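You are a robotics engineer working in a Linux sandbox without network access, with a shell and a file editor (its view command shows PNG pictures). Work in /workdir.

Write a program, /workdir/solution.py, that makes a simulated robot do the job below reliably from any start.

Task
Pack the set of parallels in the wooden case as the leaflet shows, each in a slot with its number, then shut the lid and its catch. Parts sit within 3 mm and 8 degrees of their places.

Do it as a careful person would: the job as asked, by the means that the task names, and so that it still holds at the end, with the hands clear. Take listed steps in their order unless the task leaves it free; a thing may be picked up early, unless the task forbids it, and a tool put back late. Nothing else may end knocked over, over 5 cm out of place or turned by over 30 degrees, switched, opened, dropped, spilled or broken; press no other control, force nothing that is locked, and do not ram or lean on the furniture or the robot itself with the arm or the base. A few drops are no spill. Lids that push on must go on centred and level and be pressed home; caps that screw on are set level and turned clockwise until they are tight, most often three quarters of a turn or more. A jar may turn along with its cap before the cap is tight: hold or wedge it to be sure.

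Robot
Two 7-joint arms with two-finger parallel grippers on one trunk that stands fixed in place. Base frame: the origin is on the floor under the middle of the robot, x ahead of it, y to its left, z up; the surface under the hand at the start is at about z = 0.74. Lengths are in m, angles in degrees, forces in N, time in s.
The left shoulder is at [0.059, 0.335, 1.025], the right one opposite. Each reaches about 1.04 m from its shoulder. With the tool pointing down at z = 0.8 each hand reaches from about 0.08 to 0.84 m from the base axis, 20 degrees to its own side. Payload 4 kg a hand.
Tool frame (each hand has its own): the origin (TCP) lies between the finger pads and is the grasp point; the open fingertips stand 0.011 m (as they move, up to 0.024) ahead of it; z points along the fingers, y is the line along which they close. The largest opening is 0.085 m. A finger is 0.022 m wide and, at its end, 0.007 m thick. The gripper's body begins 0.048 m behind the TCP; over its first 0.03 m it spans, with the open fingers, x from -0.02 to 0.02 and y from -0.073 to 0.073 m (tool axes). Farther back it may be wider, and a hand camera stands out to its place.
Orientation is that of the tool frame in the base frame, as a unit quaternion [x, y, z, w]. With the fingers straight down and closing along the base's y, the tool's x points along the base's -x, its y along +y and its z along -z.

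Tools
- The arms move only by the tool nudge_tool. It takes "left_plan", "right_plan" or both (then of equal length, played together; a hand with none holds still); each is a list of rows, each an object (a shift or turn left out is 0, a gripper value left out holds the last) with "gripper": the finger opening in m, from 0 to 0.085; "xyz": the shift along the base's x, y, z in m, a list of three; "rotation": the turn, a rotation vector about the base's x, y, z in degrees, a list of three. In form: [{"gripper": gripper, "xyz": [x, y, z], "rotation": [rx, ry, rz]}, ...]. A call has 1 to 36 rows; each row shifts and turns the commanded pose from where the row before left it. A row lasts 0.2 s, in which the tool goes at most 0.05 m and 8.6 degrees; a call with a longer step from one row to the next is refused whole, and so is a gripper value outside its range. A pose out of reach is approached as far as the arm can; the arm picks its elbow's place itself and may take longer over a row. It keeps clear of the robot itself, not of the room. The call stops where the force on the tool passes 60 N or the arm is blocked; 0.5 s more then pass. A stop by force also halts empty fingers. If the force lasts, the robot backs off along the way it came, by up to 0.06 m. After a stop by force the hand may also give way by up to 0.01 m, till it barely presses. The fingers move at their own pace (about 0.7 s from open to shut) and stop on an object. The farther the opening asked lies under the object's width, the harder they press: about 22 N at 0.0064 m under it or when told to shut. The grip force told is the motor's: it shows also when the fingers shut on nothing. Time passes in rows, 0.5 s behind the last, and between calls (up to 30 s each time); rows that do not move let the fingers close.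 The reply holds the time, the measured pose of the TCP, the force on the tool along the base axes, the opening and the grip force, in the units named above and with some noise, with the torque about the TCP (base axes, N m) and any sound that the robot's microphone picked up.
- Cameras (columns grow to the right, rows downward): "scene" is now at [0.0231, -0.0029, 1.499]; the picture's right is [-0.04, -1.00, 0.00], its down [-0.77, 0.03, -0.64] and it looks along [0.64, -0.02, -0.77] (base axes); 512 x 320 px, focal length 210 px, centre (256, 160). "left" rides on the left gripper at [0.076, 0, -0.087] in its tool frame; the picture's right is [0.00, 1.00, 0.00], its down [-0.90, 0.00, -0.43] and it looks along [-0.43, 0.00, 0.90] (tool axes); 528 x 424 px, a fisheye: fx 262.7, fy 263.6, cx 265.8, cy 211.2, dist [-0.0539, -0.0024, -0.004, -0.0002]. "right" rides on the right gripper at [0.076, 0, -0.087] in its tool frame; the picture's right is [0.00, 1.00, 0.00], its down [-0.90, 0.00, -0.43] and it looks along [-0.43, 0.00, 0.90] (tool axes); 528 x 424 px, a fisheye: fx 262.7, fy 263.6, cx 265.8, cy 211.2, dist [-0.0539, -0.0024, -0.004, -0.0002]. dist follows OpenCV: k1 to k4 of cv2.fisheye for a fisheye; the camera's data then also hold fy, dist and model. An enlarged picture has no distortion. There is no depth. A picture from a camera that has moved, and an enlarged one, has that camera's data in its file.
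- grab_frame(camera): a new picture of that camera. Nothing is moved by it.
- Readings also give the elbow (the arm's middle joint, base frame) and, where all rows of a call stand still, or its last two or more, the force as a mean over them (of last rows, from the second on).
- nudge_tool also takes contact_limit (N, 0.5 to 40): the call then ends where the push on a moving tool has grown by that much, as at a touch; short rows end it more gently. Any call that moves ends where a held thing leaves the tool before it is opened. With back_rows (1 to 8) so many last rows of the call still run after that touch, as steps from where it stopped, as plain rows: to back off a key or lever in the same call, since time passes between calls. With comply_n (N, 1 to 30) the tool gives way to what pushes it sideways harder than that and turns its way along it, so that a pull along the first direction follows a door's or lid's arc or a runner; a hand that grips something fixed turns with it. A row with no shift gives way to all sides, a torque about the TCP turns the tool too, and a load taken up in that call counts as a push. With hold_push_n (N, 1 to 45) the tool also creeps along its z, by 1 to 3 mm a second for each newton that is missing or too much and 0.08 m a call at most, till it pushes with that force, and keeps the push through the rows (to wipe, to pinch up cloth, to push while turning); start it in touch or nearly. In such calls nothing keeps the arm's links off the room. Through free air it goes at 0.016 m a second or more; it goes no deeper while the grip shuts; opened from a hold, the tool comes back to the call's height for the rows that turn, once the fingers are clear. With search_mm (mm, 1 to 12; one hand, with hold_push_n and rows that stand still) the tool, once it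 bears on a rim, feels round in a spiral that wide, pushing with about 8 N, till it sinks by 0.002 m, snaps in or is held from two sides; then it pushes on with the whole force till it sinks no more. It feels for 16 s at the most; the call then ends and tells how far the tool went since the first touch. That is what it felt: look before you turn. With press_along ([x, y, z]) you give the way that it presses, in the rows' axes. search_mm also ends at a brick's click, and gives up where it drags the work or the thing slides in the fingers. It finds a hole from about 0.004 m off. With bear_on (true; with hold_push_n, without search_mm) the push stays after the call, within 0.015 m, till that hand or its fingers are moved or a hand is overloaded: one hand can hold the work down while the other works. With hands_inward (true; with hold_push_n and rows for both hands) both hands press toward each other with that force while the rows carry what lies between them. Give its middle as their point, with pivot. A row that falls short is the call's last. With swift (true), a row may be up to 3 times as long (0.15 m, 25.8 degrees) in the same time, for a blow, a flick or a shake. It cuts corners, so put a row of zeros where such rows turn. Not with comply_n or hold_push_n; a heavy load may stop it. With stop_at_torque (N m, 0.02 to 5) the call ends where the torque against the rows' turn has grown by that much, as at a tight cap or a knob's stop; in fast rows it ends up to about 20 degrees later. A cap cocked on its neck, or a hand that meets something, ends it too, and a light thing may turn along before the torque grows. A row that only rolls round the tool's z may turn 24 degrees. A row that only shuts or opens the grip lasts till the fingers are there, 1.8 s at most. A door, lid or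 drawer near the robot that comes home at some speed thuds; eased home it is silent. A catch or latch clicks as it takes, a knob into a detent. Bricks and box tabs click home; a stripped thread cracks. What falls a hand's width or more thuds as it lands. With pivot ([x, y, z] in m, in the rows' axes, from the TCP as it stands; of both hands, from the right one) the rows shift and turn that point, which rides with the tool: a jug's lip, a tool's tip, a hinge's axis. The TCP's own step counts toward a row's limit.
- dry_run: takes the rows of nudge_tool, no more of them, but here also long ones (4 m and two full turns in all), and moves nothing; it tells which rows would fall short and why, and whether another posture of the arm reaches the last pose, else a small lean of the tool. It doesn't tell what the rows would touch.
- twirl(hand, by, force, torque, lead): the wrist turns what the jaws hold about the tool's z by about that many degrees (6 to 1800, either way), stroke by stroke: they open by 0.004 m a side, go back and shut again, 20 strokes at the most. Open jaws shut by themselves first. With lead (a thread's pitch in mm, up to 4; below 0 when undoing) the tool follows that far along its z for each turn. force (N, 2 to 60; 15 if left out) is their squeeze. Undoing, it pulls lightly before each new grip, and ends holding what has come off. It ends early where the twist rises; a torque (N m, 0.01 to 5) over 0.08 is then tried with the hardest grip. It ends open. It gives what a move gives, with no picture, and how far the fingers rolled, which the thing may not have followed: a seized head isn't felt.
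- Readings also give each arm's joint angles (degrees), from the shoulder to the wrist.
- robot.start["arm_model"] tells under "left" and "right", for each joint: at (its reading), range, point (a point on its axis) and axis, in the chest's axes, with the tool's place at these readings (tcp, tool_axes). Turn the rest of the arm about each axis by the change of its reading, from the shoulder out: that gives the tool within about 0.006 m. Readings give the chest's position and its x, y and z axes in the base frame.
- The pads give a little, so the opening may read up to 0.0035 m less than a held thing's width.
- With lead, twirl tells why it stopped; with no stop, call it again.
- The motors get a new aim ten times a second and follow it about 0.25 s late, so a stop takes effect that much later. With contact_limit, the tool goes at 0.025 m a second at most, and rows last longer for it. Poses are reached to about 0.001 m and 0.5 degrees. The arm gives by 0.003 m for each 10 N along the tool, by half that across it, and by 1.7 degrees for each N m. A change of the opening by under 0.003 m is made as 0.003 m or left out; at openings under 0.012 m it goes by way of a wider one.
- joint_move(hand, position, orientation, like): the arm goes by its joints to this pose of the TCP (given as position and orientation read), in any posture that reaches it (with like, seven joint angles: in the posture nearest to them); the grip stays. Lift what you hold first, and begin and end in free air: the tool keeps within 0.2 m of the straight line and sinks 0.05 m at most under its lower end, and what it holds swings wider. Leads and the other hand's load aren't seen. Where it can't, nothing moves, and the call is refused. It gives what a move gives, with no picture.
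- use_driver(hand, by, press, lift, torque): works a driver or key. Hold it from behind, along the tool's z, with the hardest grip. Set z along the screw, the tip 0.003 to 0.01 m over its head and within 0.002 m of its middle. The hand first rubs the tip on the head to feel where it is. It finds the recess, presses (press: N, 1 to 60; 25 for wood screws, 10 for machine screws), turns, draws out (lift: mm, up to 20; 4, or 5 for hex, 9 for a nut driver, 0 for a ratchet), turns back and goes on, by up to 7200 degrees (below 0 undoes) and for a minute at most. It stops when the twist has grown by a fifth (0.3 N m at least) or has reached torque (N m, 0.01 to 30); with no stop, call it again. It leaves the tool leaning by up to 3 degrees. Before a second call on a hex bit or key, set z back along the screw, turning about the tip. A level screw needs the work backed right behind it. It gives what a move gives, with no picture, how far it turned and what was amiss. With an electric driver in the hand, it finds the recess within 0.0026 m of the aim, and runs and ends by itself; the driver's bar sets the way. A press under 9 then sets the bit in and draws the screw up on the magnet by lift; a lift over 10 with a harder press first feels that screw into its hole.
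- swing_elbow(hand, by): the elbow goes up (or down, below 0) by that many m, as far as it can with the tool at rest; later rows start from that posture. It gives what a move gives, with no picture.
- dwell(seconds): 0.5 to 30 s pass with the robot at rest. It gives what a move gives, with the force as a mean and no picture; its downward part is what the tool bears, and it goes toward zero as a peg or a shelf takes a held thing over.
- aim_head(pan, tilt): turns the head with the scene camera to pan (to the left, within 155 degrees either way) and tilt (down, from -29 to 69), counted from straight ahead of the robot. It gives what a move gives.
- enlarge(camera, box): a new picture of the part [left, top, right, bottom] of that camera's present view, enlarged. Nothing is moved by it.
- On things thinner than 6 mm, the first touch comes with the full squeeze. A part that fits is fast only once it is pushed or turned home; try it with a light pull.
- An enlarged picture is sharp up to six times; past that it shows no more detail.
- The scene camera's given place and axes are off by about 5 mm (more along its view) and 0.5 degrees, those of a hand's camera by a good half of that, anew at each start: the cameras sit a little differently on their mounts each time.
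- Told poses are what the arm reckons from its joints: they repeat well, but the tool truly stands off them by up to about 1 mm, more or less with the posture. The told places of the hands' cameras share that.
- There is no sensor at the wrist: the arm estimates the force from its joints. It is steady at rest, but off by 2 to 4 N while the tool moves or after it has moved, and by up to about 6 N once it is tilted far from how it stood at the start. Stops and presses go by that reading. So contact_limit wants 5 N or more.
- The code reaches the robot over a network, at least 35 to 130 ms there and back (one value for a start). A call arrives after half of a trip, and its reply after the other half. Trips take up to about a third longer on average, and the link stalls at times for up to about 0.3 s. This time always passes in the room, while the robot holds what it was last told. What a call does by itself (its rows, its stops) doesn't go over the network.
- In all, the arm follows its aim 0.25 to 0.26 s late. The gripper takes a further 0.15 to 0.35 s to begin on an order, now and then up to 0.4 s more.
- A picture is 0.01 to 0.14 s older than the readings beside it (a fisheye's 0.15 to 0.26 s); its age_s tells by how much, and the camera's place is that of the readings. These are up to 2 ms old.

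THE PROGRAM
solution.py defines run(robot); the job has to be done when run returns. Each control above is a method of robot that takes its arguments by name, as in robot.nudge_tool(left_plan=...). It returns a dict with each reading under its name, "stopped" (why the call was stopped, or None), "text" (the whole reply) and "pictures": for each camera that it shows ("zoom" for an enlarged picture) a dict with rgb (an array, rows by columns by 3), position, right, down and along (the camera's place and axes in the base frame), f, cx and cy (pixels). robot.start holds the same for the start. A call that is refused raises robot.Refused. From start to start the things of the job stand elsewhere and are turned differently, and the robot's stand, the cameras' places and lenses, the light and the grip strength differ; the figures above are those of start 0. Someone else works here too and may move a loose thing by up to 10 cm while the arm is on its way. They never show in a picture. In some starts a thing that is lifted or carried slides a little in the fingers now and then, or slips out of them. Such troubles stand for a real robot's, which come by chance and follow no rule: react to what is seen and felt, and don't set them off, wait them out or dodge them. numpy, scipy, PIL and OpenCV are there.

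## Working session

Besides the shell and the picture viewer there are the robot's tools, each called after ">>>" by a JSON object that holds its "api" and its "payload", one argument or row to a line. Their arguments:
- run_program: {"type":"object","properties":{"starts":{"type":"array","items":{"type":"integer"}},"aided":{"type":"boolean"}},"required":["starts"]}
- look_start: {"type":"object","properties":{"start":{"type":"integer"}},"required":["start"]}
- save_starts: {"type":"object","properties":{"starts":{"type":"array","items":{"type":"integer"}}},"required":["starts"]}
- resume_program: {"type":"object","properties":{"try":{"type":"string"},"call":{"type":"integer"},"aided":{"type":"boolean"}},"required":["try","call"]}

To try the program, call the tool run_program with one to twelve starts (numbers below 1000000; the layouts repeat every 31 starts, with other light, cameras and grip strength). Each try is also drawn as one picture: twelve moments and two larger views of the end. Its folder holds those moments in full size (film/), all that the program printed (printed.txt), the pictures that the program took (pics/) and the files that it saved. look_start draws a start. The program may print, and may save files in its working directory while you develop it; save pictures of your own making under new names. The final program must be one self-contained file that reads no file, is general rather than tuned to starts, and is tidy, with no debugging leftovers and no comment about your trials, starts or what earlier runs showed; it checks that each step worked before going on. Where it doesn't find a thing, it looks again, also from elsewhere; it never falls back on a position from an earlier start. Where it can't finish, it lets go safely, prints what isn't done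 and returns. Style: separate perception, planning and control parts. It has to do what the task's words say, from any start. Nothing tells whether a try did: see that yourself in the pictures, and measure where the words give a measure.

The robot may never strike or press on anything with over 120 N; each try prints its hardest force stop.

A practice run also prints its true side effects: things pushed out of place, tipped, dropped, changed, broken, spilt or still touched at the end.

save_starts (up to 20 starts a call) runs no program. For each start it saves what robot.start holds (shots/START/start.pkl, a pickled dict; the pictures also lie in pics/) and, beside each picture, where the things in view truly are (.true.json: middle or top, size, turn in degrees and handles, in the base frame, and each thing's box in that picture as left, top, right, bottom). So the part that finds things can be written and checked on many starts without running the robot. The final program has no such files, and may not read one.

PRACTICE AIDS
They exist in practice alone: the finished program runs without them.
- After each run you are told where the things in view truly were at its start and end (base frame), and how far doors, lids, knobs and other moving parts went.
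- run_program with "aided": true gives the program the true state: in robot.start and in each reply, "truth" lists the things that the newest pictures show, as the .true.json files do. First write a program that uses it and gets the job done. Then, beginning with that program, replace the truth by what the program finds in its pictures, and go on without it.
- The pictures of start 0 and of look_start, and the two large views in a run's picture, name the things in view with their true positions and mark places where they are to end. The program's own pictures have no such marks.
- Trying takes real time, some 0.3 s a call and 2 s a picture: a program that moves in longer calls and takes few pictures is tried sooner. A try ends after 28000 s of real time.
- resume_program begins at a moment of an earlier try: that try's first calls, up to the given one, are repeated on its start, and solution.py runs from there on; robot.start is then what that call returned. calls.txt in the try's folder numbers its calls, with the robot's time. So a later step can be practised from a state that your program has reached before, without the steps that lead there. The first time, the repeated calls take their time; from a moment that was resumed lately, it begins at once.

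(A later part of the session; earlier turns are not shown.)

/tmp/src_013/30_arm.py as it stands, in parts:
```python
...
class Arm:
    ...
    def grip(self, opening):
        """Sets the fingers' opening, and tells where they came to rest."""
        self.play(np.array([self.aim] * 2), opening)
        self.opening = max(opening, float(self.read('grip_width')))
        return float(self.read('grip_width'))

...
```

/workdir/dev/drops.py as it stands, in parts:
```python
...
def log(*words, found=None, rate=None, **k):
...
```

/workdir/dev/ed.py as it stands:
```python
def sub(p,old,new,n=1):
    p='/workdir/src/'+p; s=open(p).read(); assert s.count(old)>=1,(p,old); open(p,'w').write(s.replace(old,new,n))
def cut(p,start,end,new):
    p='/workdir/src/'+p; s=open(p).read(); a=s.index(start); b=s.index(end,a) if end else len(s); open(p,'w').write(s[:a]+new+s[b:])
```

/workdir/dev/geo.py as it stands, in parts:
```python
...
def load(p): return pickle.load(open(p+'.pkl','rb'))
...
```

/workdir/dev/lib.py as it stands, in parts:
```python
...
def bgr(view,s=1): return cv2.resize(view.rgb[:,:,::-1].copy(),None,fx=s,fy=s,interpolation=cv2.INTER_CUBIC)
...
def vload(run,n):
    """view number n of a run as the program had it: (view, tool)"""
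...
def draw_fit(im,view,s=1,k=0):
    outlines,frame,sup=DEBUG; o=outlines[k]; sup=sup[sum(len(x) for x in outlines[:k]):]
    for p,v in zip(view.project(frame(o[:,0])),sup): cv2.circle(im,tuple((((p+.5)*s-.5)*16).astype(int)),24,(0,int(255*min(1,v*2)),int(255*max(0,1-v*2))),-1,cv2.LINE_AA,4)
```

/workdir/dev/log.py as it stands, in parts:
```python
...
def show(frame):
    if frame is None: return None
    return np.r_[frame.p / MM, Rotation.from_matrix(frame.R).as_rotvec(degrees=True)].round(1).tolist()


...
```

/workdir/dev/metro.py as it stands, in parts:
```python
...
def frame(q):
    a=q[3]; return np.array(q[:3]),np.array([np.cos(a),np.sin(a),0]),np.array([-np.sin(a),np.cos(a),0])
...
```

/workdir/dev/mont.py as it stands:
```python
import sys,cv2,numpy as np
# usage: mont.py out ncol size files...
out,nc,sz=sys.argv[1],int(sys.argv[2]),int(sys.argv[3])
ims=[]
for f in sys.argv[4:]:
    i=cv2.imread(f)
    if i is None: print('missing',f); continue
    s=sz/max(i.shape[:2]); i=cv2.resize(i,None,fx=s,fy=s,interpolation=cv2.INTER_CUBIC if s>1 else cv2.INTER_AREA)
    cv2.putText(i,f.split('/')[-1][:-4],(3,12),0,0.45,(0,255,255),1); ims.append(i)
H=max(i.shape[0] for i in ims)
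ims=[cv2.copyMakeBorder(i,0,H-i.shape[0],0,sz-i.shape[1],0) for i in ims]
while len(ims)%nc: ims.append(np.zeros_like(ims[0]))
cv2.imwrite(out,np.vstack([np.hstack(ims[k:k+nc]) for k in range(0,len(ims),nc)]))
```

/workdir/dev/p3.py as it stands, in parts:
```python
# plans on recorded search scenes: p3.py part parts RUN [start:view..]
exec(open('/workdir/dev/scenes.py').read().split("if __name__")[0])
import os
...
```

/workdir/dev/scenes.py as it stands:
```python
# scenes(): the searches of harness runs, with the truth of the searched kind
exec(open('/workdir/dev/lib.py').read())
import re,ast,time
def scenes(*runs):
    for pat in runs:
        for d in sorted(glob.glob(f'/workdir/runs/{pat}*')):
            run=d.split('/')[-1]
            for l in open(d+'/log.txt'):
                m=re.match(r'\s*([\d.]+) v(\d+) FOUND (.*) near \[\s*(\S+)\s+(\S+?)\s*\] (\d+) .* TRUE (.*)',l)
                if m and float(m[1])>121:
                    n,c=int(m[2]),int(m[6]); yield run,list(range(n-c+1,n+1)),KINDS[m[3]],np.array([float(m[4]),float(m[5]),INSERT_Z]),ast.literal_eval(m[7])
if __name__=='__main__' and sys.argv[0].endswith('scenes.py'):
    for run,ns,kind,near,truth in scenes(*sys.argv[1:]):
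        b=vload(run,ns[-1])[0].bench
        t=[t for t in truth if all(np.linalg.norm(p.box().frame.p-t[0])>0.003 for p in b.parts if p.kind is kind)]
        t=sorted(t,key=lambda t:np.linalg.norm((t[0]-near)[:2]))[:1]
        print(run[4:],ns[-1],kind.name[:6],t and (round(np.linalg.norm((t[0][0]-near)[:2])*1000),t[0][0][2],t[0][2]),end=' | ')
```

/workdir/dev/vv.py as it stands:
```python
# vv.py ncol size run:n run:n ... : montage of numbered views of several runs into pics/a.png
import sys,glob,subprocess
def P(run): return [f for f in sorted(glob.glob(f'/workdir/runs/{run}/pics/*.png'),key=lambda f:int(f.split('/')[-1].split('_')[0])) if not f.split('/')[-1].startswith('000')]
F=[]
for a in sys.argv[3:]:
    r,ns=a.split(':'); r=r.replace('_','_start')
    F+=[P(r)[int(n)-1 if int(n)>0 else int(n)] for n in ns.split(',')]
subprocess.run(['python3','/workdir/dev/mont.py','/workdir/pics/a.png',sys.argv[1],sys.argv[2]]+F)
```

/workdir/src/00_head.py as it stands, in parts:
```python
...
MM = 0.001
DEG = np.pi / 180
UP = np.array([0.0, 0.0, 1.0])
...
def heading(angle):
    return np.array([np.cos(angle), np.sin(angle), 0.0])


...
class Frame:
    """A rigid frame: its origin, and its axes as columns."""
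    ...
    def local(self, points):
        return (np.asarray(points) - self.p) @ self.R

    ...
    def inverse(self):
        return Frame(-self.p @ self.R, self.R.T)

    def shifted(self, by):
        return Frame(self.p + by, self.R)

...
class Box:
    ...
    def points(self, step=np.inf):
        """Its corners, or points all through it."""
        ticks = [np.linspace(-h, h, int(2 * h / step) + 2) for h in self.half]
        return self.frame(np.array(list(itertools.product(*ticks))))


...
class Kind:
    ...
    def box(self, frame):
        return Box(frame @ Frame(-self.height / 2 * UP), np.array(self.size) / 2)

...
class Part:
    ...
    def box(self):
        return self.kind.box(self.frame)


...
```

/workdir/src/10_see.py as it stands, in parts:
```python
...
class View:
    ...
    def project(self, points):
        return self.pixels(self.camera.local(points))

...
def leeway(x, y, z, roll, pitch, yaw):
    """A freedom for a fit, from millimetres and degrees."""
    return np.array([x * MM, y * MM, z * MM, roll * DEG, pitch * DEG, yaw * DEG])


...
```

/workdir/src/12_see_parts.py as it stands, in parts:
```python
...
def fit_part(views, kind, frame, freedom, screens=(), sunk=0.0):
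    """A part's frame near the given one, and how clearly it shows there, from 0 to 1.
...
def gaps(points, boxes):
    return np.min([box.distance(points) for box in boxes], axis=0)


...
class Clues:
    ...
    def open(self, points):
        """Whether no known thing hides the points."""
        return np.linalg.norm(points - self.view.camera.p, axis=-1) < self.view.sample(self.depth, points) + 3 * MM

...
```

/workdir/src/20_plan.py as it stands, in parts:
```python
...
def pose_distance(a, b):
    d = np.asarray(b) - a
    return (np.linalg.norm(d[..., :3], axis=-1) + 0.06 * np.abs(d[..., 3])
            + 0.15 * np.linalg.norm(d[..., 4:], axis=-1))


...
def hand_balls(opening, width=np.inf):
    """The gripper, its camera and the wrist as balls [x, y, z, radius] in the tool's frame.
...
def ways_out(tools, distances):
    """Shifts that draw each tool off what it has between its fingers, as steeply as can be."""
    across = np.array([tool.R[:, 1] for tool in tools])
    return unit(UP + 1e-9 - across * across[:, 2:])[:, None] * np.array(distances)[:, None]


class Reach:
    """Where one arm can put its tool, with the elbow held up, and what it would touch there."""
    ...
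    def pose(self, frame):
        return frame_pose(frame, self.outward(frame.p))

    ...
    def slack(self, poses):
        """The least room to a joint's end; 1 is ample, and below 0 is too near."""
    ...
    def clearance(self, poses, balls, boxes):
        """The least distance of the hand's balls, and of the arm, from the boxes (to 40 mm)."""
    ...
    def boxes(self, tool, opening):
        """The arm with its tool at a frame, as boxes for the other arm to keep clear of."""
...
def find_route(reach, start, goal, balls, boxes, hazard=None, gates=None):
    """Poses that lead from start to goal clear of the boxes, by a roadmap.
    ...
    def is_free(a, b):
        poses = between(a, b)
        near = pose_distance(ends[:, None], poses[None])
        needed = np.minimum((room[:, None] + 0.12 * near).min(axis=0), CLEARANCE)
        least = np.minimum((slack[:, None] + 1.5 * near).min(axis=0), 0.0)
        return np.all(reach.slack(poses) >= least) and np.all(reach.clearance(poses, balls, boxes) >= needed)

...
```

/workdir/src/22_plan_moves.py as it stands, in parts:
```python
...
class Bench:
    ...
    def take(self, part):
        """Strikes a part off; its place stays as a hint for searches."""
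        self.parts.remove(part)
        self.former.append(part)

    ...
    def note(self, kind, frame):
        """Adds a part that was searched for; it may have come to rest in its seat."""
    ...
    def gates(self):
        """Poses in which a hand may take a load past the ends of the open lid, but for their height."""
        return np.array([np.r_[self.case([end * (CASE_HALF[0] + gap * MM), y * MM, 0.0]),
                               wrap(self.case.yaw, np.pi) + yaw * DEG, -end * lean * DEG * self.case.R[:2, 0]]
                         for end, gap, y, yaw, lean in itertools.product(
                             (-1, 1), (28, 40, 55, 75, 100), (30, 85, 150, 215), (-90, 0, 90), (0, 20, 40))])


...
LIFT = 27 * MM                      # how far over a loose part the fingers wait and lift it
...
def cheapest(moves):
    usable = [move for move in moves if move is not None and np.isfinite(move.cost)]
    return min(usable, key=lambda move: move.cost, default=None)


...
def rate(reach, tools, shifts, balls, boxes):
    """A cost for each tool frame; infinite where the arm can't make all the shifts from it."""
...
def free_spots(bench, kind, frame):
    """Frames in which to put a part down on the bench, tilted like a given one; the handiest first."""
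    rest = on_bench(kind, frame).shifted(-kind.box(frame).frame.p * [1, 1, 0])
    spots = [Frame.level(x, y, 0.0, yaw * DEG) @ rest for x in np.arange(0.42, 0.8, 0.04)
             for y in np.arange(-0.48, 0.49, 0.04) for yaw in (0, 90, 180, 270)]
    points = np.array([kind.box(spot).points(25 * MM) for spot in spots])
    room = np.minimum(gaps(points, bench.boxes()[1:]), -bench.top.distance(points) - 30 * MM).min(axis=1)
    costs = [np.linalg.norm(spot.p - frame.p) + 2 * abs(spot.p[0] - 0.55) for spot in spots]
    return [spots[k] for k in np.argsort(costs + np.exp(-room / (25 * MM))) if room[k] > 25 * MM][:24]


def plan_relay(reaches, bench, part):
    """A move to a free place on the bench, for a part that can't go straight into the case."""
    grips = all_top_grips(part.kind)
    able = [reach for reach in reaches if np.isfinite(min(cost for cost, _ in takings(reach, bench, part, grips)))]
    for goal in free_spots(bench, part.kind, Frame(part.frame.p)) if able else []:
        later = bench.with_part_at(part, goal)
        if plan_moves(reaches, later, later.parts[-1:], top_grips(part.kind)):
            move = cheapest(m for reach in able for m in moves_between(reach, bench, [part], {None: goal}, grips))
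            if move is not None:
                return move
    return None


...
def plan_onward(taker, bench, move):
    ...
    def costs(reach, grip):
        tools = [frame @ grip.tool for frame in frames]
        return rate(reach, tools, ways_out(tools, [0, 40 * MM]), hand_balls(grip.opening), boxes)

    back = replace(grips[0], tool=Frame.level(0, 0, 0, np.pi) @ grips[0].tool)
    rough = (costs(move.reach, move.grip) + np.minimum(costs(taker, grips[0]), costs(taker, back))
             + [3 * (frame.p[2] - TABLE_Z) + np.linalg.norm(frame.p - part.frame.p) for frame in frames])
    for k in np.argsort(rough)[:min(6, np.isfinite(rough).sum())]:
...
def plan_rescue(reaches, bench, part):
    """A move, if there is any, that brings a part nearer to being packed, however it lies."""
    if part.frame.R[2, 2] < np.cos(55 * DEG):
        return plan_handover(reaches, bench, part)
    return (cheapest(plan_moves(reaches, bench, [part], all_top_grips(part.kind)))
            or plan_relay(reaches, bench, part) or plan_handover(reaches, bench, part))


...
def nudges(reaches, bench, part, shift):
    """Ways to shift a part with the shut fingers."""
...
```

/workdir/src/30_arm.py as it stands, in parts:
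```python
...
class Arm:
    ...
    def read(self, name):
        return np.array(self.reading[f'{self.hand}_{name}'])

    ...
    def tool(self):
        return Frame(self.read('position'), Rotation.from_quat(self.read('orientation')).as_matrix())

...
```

View /workdir/pics/a.png

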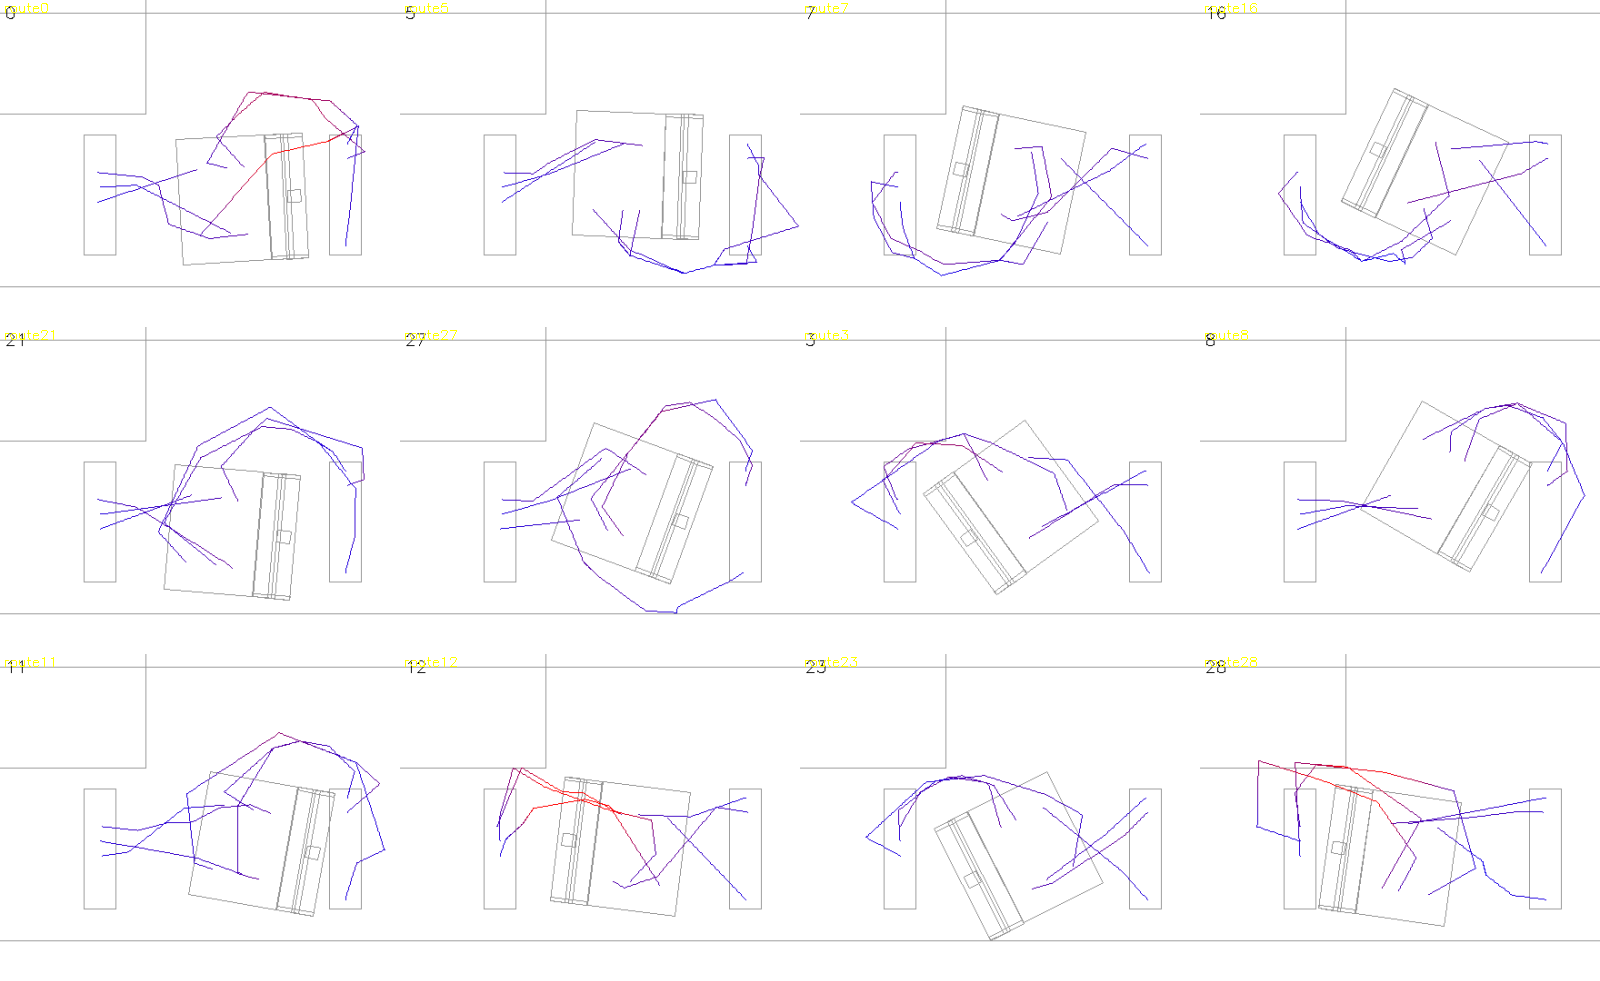

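```bash
cd /workdir; cat > dev/p4.py <<'EOF'
# helper: rebuilt(run, n) -> bench after examining views n-3..n
exec(open('/workdir/dev/scenes.py').read().split("if __name__")[0])
import os
REACHES=[Reach([0.059,0.335,1.025]),Reach([0.059,-0.335,1.025])]
def rebuilt(run,n,c=4):
    run=run.replace('_','_start'); views=[vload(run,k)[0] for k in range(n-c+1,n+1)]; b=views[-1].bench
    first=next(v for v in (vload(run,n)[0] for n in range(10,20)) if v.bench and len(v.bench.parts)>10).bench
    b.former=[p for p in first.parts if all(np.linalg.norm(p.frame.p-q.frame.p)>0.003 for q in b.parts)]
    for p in iter(partial(find_block,views,b),None): b.note(p.kind,p.frame)
    return b
def loaded(m,width):
    pts=Part(m.part.kind,m.grip.tool.inverse()).box().points(15*MM); return np.vstack([hand_balls(width),np.c_[pts,0*pts[:,0]]])
EOF
cat > /tmp/t51.py <<'EOF'
exec(open('/workdir/dev/p4.py').read())
b=rebuilt('021_7',56); p=b.parts[-1]; m=plan_rescue(REACHES,b,p); print(p.kind.name,m.reach.shoulder,m.cost,show(m.grip.tool),m.goal.p)
b.take(p); tool=m.start@m.grip.tool; a=m.reach.pose(tool.shifted(ways_out([tool],[LIFT])[0,0])); z=m.reach.pose(m.goal@m.grip.tool); balls=loaded(m,m.grip.width)
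print(a,z,b.case.local(a[:3]),m.reach.slack([a,z]),m.reach.clearance([a,z],balls,b.boxes()))
for d in ([0,0,1],[0,-1,0],[0,-1,1],[1,0,0]):
    print(d,m.reach.clearance([a+np.r_[b.case.R@np.array(d)*l,0,0,0] for l in (0.015,0.035,0.07,0.14)],balls,b.boxes())/MM, m.reach.slack([a+np.r_[b.case.R@np.array(d)*l,0,0,0] for l in (0.015,0.035,0.07,0.14)]))
try: print(np.array(find_route(m.reach,a,z,balls,b.boxes(),b.hazard,b.gates())))
except Trouble as t: print(t)
EOF
python3 /tmp/t51.py; grep -n "v05[67]" runs/021_start7/log.txt | cut -c1-200
```

```text
46 mm parallel [ 0.059 -0.335  1.025] 3.388581255644917 [-19.7, 21.18, -23.0, 89.75, 7.85, 7.85] [ 0.52 -0.1   0.84]
[ 0.7069  0.0295  0.8182 -0.3827  0.1619 -0.0652] [ 0.5169 -0.1368  0.8409  2.618   0.3927  0.6802] [0.0802 0.0381 0.0502] [0.2074 1.0711] [0.027 0.04 ]
[0, 0, 1] [38.7973 27.4222 21.4967 40.    ] [ 0.134   0.0204 -0.2211 -0.8609]
[0, -1, 0] [27.0032 27.0032 27.0032 27.0032] [0.5511 1.0004 1.7607 3.1689]
[0, -1, 1] [40. 40. 40. 40.] [0.4766 0.8071 1.3031 1.9575]
[1, 0, 0] [25.6283 13.4856  9.3533 40.    ] [-0.1492 -0.6324 -1.4977 -3.2954]
no clear way for the arm
119: 401.2 v056   guess 46 mm parallel 0.51 0.54 [0.725 0.022 0.772] [-0.03  1.    0.06] 0.95 True
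120: 401.2 v056   guess 46 mm parallel 0.5 0.59 [0.725 0.022 0.77 ] [ 0.  1. -0.] 0.97 True
121: 401.2 v056   guess 46 mm parallel 0.48 0.58 [0.726 0.022 0.77 ] [-0.  1.  0.] 0.97 True
122: 401.2 v056   guess 46 mm parallel 0.44 0.58 [0.725 0.022 0.77 ] [0. 1. 0.] 0.97 True
123: 401.2 v056   guess 46 mm parallel 0.43 0.58 [0.725 0.022 0.77 ] [-0.  1.  0.] 0.97 True
124: 401.2 v056   guess 46 mm parallel 0.3 0.58 [0.725 0.022 0.77 ] [-0.  1. -0.] 0.97 True
125: 401.2 v056 FOUND 46 mm parallel near [0.7042 0.0474] 4 moved [] [46 z[0.0, -1.0, -0.0] e0.8] [0.63] TRUE [([0.726, 0.022, 0.77], -22.0, 90), ([0.565, 0.098, 0.783], 168.0, 0)]
126: 414.5 v056   astray onward False width 46.0 play 0.012 tool z [ 0.16 -0.06 -0.98]
127: 419.6 v057 TAKE 46 mm parallel right [0.9, -0.5, -0.6, 0.0, -0.3, 0.0] 0.79 cost 3.37 grip [-19.7, 21.2, -23.0]
128: 423.7 v057   pinch 0.046 [0.9 0.  4.2]
129: 423.7 v057 TROUBLE no clear way for the arm
130: 423.7 v057 TROUBLE there is no place to put the 46 mm parallel down
131: 423.7 v057 TROUBLE there is no place to put the 46 mm parallel down
132: 423.7 v057 TROUBLE there is no place to put the 46 mm parallel down
133: 423.7 v057 FAILED 46 mm parallel the 46 mm parallel could not be packed
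```

```bash
cd /workdir; cat >> /tmp/t51.py <<'EOF'
def cheapest_way(nodes, cost, is_free):
    lengths = pose_distance(nodes[:, None], nodes)
    near = lengths <= np.sort(lengths, axis=1)[:, :45][:, -1:]
    near=near|near.T
    seen=[]
    for root in (0,1):
        comp={root}; todo=[root]
        while todo and len(comp)<150:
            i=todo.pop()
            for j in np.flatnonzero(near[i]):
                if j not in comp and is_free(tuple(nodes[i]),tuple(nodes[j])): comp.add(j); todo.append(j)
        seen.append(comp)
    print(len(nodes),[len(c) for c in seen],len(seen[0]&seen[1]))
    if len(nodes)>800: print(nodes[sorted(seen[0])][:12]); print(nodes[sorted(seen[1])][:12])
try: find_route(m.reach,a,z,balls,b.boxes(),b.hazard,b.gates())
except Trouble as t: print(t)
EOF
python3 /tmp/t51.py | tail -n +8 | head -40
```

```text
531 [175, 54] 0
579 [178, 59] 0
652 [171, 62] 0
768 [167, 65] 0
817 [167, 73] 0
[[ 0.7069  0.0295  0.8182 -0.3827  0.1619 -0.0652]
 [ 0.7069  0.0295  0.8332 -0.3827  0.1619 -0.0652]
 [ 0.7047  0.0307  0.833  -0.3827  0.1619 -0.0652]
 [ 0.7069  0.0295  0.8532 -0.3827  0.1619 -0.0652]
 [ 0.7017  0.0321  0.8527 -0.3827  0.1619 -0.0652]
 [ 0.7069  0.0295  0.8332 -0.3827  0.1521  0.0856]
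 [ 0.7047  0.0307  0.833  -0.3827  0.1519  0.086 ]
 [ 0.7069  0.0295  0.8532 -0.3827  0.1521  0.0856]
 [ 0.7017  0.0321  0.8527 -0.3827  0.1515  0.0866]
 [ 0.7069  0.0295  0.8882 -0.3827  0.1521  0.0856]
 [ 0.6964  0.0347  0.8872 -0.3827  0.151   0.0876]
 [ 0.7069  0.0295  0.9582 -0.3827  0.2282  0.1284]]
[[ 0.5169 -0.1368  0.8409  2.618   0.3927  0.6802]
 [ 0.5169 -0.1368  0.8559  2.618   0.3927  0.6802]
 [ 0.5117 -0.1459  0.8517  2.618   0.3927  0.6802]
 [ 0.5169 -0.1368  0.8759  2.618   0.3927  0.6802]
 [ 0.5048 -0.1579  0.8661  2.618   0.3927  0.6802]
 [ 0.5169 -0.1368  0.9109  2.618   0.3927  0.6802]
 [ 0.4928 -0.1791  0.8912  2.618   0.3927  0.6802]
 [ 0.5169 -0.1368  0.9809  2.618   0.3927  0.6802]
 [ 0.4687 -0.2214  0.9415  2.618   0.3927  0.6802]
 [ 0.4165 -0.2844  0.7999  1.902   0.2545  0.4176]
 [ 0.4531 -0.1147  0.7999  2.0974  0.3249  0.4239]
 [ 0.4429 -0.2294  0.8149  1.7257  0.3619  0.5807]]
888 [150, 78] 0
[[ 0.7069  0.0295  0.8182 -0.3827  0.1619 -0.0652]
 [ 0.7069  0.0295  0.8332 -0.3827  0.1619 -0.0652]
 [ 0.7047  0.0307  0.833  -0.3827  0.1619 -0.0652]
 [ 0.7069  0.0295  0.8532 -0.3827  0.1619 -0.0652]
 [ 0.7017  0.0321  0.8527 -0.3827  0.1619 -0.0652]
 [ 0.7069  0.0295  0.8332 -0.3827  0.1521  0.0856]
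 [ 0.7047  0.0307  0.833  -0.3827  0.1519  0.086 ]
 [ 0.7069  0.0295  0.8532 -0.3827  0.1521  0.0856]
 [ 0.7017  0.0321  0.8527 -0.3827  0.1515  0.0866]
 [ 0.7069  0.0295  0.8882 -0.3827  0.1521  0.0856]
```

```bash
cd /workdir; cat > /tmp/e6.py <<'EOF'
exec(open('/workdir/dev/ed.py').read())
p='22_plan_moves.py'
sub(p,'''        tools = [frame @ grip.tool for frame in frames]
        return rate(reach, tools, ways_out(tools, [0, 40 * MM]), hand_balls(grip.opening), boxes)
''','''        tools = [frame @ grip.tool for frame in frames]
        poses = np.array([reach.pose(tool) for tool in tools])
        righting = np.min([reach.slack(poses * [1, 1, 1, 1, k, k]) for k in np.arange(0, 1, 0.15)], axis=0)
        return (rate(reach, tools, ways_out(tools, [0, 40 * MM]), hand_balls(grip.opening), boxes)
                + 10 * (righting < 0))
''')
sub(p,"if room[k] > 25 * MM][:24]","if room[k] > 25 * MM]")
sub(p,"free_spots(bench, part.kind, Frame(part.frame.p)) if able","free_spots(bench, part.kind, Frame(part.frame.p))[:32] if able")
EOF
python3 /tmp/e6.py; head -10 /tmp/t51.py > /tmp/t52.py; python3 /tmp/t52.py | tail -8
cat > /tmp/t53.py <<'EOF'
exec(open('/workdir/dev/p4.py').read())
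b=rebuilt('021_0',95,3); p=b.parts[-1]; print(p.kind.name,b.case.local(p.box().frame.p),p.box().frame.p,p.frame.yaw/DEG,[r.p for r in b.racks])
for length in (0.05,0.13,0.2,0.25):
  for yaw in p.frame.yaw+np.array([0,180,20,200,-20,160])*DEG:
    n=cheapest(nudges(REACHES,b,p,length*heading(yaw))); pts=p.box().points(0.01); sw=pts+np.linspace(0,1,20)[:,None,None]*length*heading(yaw)
    print(length,round(yaw/DEG),n and (n.on_top,round(n.cost,1),n.tool.R[:,2].round(1)),round(gaps(sw,b.boxes(without=p)[1:]).min()*1000))
EOF
python3 /tmp/t53.py | paste - - 
```

```text
46 mm parallel [0.059 0.335 1.025] 3.41695504976754 [-3.7, 21.18, -23.0, 89.75, 7.85, 7.85] [ 0.52 -0.1   0.84]
[ 0.7218  0.0236  0.8182 -0.3827  0.1619 -0.0652] [ 0.52   -0.0685  0.8389 -0.     -0.     -0.7854] [0.0959 0.0352 0.0502] [1.2776 2.6375] [0.0269 0.0258]
[0, 0, 1] [28.7473 29.7709 24.3123 40.    ] [1.2008 1.0819 0.8294 0.1615]
[0, -1, 0] [27.0032 27.0032 27.0032 27.0032] [ 1.1544  0.9745  0.6175 -0.2489]
[0, -1, 1] [40. 40. 40. 40.] [ 1.0781  0.7814  0.1817 -1.298 ]
[1, 0, 0] [17.7907 12.678  17.2292 40.    ] [ 0.7965  0.154  -0.9735 -3.2384]
[[ 0.6585 -0.0824  0.8272 -0.2339  0.0984 -0.0998]
 [ 0.52   -0.0685  0.8389 -0.     -0.     -0.7854]]
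34 mm parallel [-0.0817  0.19   -0.0246] [ 0.7278 -0.1622  0.7434] -9.181883446340159 [array([0.6526, 0.2967, 0.755 ]), array([ 0.6461, -0.2452,  0.755 ])]	0.05 -9 (True, np.float64(0.5), array([ 0.1,  0.6, -0.8])) 18
0.05 171 (False, np.float64(1.1), array([ 0.1,  0.6, -0.8])) 12	0.05 11 (True, np.float64(0.5), array([ 0.4,  0.5, -0.8])) 13
0.05 191 (True, np.float64(0.3), array([-0.1,  0.3, -0.9])) 9	0.05 -29 (True, np.float64(0.4), array([ 0.2,  0.3, -0.9])) 6
0.05 151 None 10	0.13 -9 (True, np.float64(0.7), array([ 0.5,  0.4, -0.8])) 18
0.13 171 None 10	0.13 11 (True, np.float64(0.5), array([ 0.4,  0.5, -0.8])) 11
0.13 191 (True, np.float64(1.0), array([-0.1,  0.3, -0.9])) -1	0.13 -29 (True, np.float64(0.6), array([ 0.3,  0.6, -0.8])) -7
0.13 151 None -3	0.2 -9 (True, np.float64(0.7), array([ 0.5,  0.4, -0.8])) 18
0.2 171 None 9	0.2 11 (True, np.float64(1.0), array([ 0.5,  0.7, -0.6])) 11
0.2 191 None -7	0.2 -29 None -7
0.2 151 None -8	0.25 -9 None 18
0.25 171 None 9	0.25 11 None 11
0.25 191 None -7	0.25 -29 None -7
0.25 151 None -8	
```

```bash
cd /workdir; awk '$1>290 && $1<335' runs/021_start7/log.txt | grep -v guess | sed 's/  */ /g; s/np.float64//g' | cut -c1-230; echo; awk '$1>600 && $1<647' runs/021_start7/log.txt | grep -v guess | sed 's/  */ /g; s/np.float64//g' | cut -c1-230; python3 dev/vv.py 4 380 021_7:44,45,46,47,81,82,83,84
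```

```text
 290.2 v041 seat [0.5, -0.7, -1.1, -0.4, 0.4, 0.1] [-1.3 -3.2 2.9]
 295.5 v042 case [0.2, -0.6, 0.0, 0.0, 0.0, -0.0]
 295.5 v042 seated [0.54 0.38 0.45 0.44] [0.6, 0.3, -0.0, -0.0, -0.0, -0.0]
 295.5 v042 DRAG [] None
 295.5 v042 astray seat False width 4.0 play 0.012 tool z [ 0. 0.17 -0.98]
 300.3 v043 TAKE 46 mm parallel right [-0.4, 1.2, -0.9, -0.0, -0.0, 0.0] 0.71 cost 0.73 grip [-4.2, 0.0, 3.6]
 304.0 v043 pinch 0.004 [ 0.6 -0.4 2.7]
 311.0 v044 case [0.1, 0.4, -0.1, 0.0, 0.0, 0.0]
 311.0 v044 held [(0.51, [-0.1, 0.3, -0.0, -0.0, -0.0, 0.0]), (0.53, [-0.2, 0.2, -1.6, 0.0, 0.0, -0.0]), (0.57, [-0.8, 0.2, -8.5, 0.0, 4.5, -0.0])]
 314.0 v045 case [-0.1, -0.0, 0.0, 0.0, 0.0, -0.0]
 314.0 v045 held [(0.59, [-0.0, 0.2, -0.0, -0.0, 0.0, -0.0]), (0.58, [-0.1, 0.2, -1.5, -0.0, 0.0, -0.0]), (0.62, [-0.9, 0.2, -7.9, -0.0, 4.4, -0.0])]
 315.7 v045 stage True [-0.1, 0.4, 0.4, 0.2, -0.2, 0.2] [1. 0.5 0. ]
 316.9 v045 stage True [-0.1, 0.2, -0.1, -0.2, 0.1, -0.4] [ 0.7 -0.4 0.5]
 319.4 v045 stage True [0.0, 0.0, 0.3, 0.1, -0.1, 0.0] [ 0.8 -0.4 0.3]
 320.8 v045 seat [1.3, -0.3, -3.2, 0.1, -0.1, 0.1] [ 0.3 -0.1 2. ]
 326.9 v046 case [0.1, -0.3, 0.1, 0.0, 0.0, 0.1]
 326.9 v046 seated [0.37 0.52 0.69 0.39] [-0.1, 1.5, 0.0, 0.0, -0.0, 0.9]
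 328.7 v047 case [-0.1, -0.1, -0.0, 0.0, 0.0, 0.0]
 328.7 v047 seated [0.38 0.51 0.69 0.41] [0.0, 1.3, 0.0, 0.0, -0.0, 0.9]
 328.7 v047 TROUBLE the 46 mm parallel rests on the rim of its place
 333.7 v047 astray seat False width 4.0 play 0.012 tool z [ 0.25 -0.05 -0.97]

 601.0 v078 case [-0.2, -0.3, 0.1, 0.0, 0.0, 0.1]
 601.0 v078 seated [0.65 0.43 0.41 0.54] [0.7, 0.5, -0.6, -0.0, -0.0, -0.0]
 609.0 v079 TAKE 38 mm parallel left [0.1, 0.1, -0.5, 0.0, -0.0, -0.1] 0.62 cost 1.24 grip [-4.2, 0.0, 3.6]
 612.4 v079 pinch 0.004 [-0.3 0.4 -0.1]
 622.3 v080 case [-0.3, 0.9, -0.0, 0.0, 0.0, 0.1]
 622.3 v080 held [(0.58, [-0.1, 0.1, -0.0, -0.0, 0.0, -0.0]), (0.46, [-0.4, 0.1, -2.0, -0.0, 0.0, -0.1]), (0.4, [-0.4, 0.1, -2.2, -0.0, 0.2, -0.1])]
 625.1 v081 case [0.3, -0.5, 0.0, 0.0, 0.0, 0.1]
 625.1 v081 held [(0.49, [-0.1, 0.2, 0.0, -0.0, -0.0, 0.1]), (0.52, [-0.4, 0.2, -2.0, -0.0, 0.0, 0.0]), (0.46, [-0.4, 0.2, -2.1, -0.0, 0.0, 0.0])]
 626.7 v081 stage True [0.4, 0.5, 0.4, 0.4, -0.1, 0.1] [0.2 0.8 0.1]
 627.9 v081 stage True [0.2, -0.6, 0.4, -0.0, -0.0, 0.2] [-1. 1.8 1.9]
 630.4 v081 stage True [2.0, -1.1, 6.3, -0.4, 0.1, -0.1] [ 1.3 -1.3 6.4]
 631.8 v081 seat [3.1, -1.2, 10.7, -0.3, -0.1, -0.1] [-2.7 0.7 16.2]
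 638.1 v082 case None
 640.6 v083 CASE AGAIN [-0.4, 1.2, -0.1, 0.0, 0.0, -0.4]
 643.7 v084 case [0.4, -1.0, 0.1, 0.0, 0.0, 0.4]
 643.7 v084 seated [0.23 0.33 0.26 0.23] [-0.5, 2.1, 0.2, -0.0, 0.0, 0.0]
 643.7 v084 TROUBLE the 38 mm parallel rests on the rim of its place
 643.7 v084 astray seat False width 4.0 play 0.012 tool z [ 0.17 -0.04 -0.98]
 646.2 v085 TAKE 38 mm parallel left [2.9, -4.5, -0.0, 0.0, 0.0, 0.0] 0.28 cost 2.17 grip [-4.2, 0.0, 3.6]
 646.2 v085 TROUBLE the 38 mm parallel is not where it was
```

View /workdir/pics/a.png

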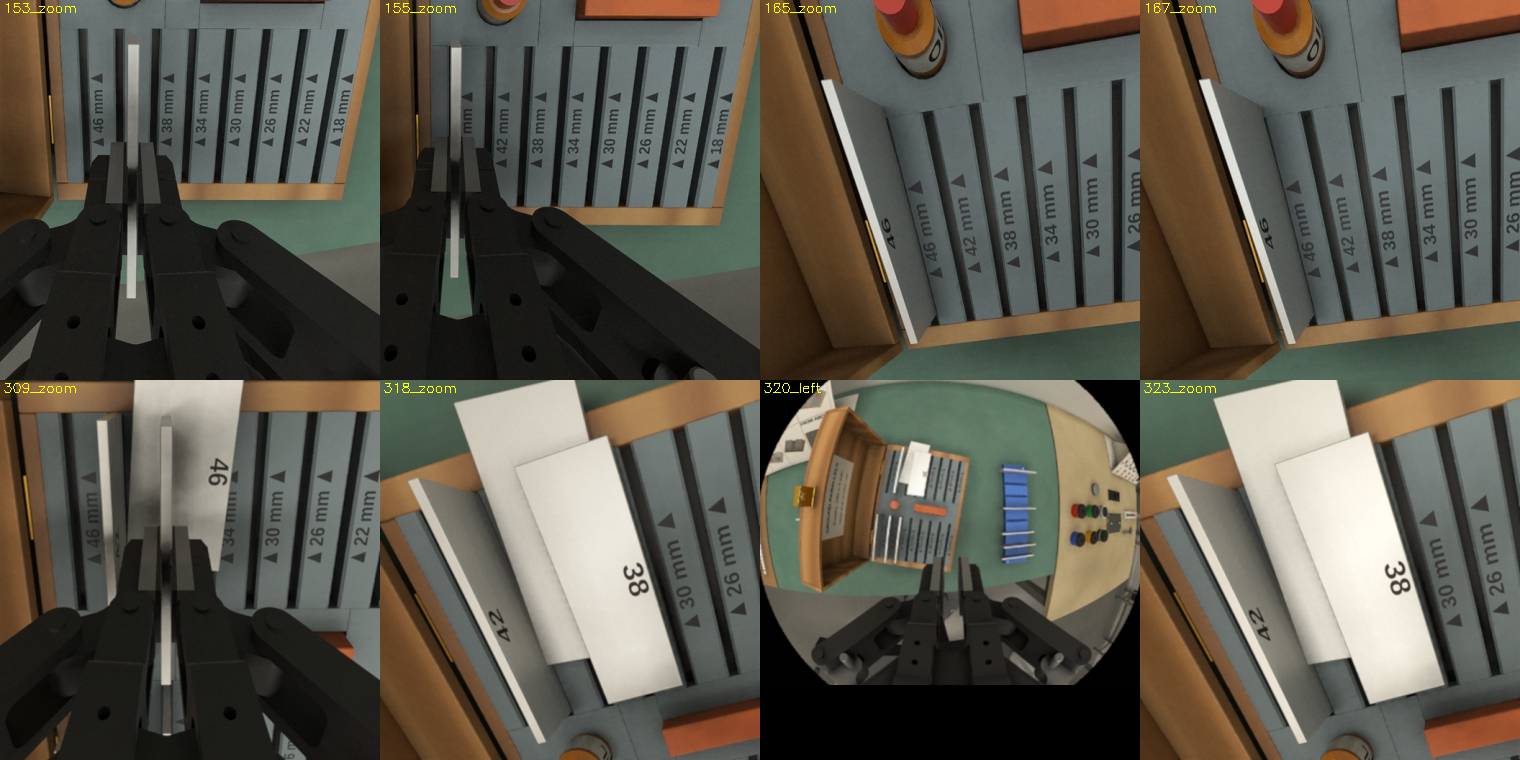

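```bash
cd /workdir; cat > /tmp/t54.py <<'EOF'
import glob,re,ast,numpy as np
rows=[]
for d in sorted(glob.glob('/workdir/runs/01[7-9]*')+glob.glob('/workdir/runs/02*')):
    L=open(d+'/log.txt').read().split('\n'); kind=''
    for i,l in enumerate(L):
        if ' TAKE ' in l: kind=l.split('TAKE ')[1][:6]
        if '  held' in l and 'stage' in L[i+1]:
            h=ast.literal_eval(l.split('held ')[1].replace('np.float64','').replace('np.float32',''))
            if len(h)<3: continue
            seat=next((x for x in L[i:i+6] if ' seat [' in x),'')
            z=float(seat.split('[')[1].split(',')[2]) if seat else 99
            k=int(np.argmax([x[0] for x in h])); rows.append((d[-11:],l.split()[1],kind,k,[x[0] for x in h],h[k][1][2],h[k][1][4],z))
print(len(rows),np.bincount([r[3] for r in rows]))
for r in rows:
    if r[3]>0 and (abs(r[5])>2.2 or r[3]==2): print(*r)
for k in range(3): print(k,np.percentile([r[7] for r in rows if r[3]==k and 'mm' in r[2]] or [0],[5,25,50,75,95]).round(1))
print('stone',[(r[3],r[5],r[7]) for r in rows if 'oilst' in r[2]])
EOF
python3 /tmp/t54.py | cut -c1-700
```

```text
143 [126  16   1]
019_start21 v086 34 mm  1 [0.48, 0.63, 0.57] -3.6 0.0 3.5
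019_start21 v094 34 mm  1 [0.48, 0.61, 0.55] -4.1 -0.0 3.6
019_start21 v102 34 mm  1 [0.48, 0.61, 0.55] -3.8 -0.0 3.5
019_start21 v110 34 mm  1 [0.47, 0.59, 0.55] -3.9 -0.0 3.2
019_start21 v115 34 mm  1 [0.49, 0.63, 0.57] -3.4 -0.0 3.4
019_start21 v120 34 mm  1 [0.45, 0.6, 0.54] -4.6 0.0 4.1
019_start21 v125 34 mm  1 [0.45, 0.58, 0.53] -4.0 -0.0 3.9
019_start27 v027 oilsto 1 [0.49, 0.53, 0.5] -2.5 0.0 4.8
/019_start5 v032 oilsto 1 [0.39, 0.47, 0.41] -2.9 0.0 -2.8
/019_start7 v027 oilsto 1 [0.38, 0.51, 0.45] -3.6 0.0 4.7
/021_start0 v042 oilsto 1 [0.3, 0.38, 0.32] -2.8 0.0 -1.6
021_start16 v051 46 mm  1 [0.66, 0.67, 0.62] -7.2 0.0 -3.5
021_start21 v036 oilsto 1 [0.38, 0.48, 0.42] -3.7 0.0 -2.6
021_start27 v043 oilsto 1 [0.49, 0.52, 0.48] -2.9 0.0 -2.1
/021_start5 v033 oilsto 1 [0.36, 0.46, 0.4] -3.4 -0.0 -2.9
/021_start7 v045 46 mm  2 [0.59, 0.58, 0.62] -7.9 4.4 -3.2
0 [-0.9 -0.3 -0.1  0.2  5.1]
1 [-0.8  3.4  3.5  3.9  8.1]
2 [-3.2 -3.2 -3.2 -3.2 -3.2]
stone [(0, 0.0, 0.2), (1, -2.5, 4.8), (0, -0.9, -0.8), (1, -2.9, -2.8), (1, -3.6, 4.7), (0, -0.2, -0.5), (1, -2.8, -1.6), (0, -0.1, -0.4), (1, -3.7, -2.6), (1, -2.9, -2.1), (1, -3.4, -2.9), (0, -0.9, -1.1)]
```

```bash
cd /workdir; cat > /tmp/t55.py <<'EOF'
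exec(open('/workdir/dev/lib.py').read())
ims=[]
for run,n in [('021_start16',51),('021_start5',33),('021_start0',42)]:
    v,tool=vload(run,n); kind=v.load.kind; frame=tool@v.load.frame; pitch=0.15
    for drop,fr in ((0, leeway(0.8, 0.4, 0.3, 0, pitch, 0.2)),(5, leeway(0.8, 0.4, 1.4, 0, pitch, 0.2))):
        f,c=fit_part([v],kind,frame.shifted(-drop*MM*UP),fr); print(run,round(c,2),show(frame.inverse()@f))
        im=bgr(v,2); draw_fit(im,v,2); px=v.project(kind.box(frame).points())*2; x=int(px[:,0].mean())
        ims.append(cv2.copyMakeBorder(im,0,0,200,200,0)[:,x+200-130:x+200+130])
cv2.imwrite('/workdir/pics/a.png',np.hstack(ims))
EOF
python3 /tmp/t55.py
```

```text
021_start16 0.66 [-0.56, -0.14, 0.03, 0.0, 0.0, 0.03]
021_start16 0.71 [-0.81, -0.25, -7.22, 0.0, 0.0, 0.04]
021_start5 0.36 [0.59, 0.94, -0.03, 0.0, -0.0, -0.0]
021_start5 0.5 [-0.36, -0.05, -3.36, 0.0, -0.0, -0.03]
021_start0 0.3 [-0.42, -0.01, -0.9, 0.0, -0.01, -0.01]
021_start0 0.42 [0.12, -1.22, -2.77, -0.0, 0.0, 0.02]
```

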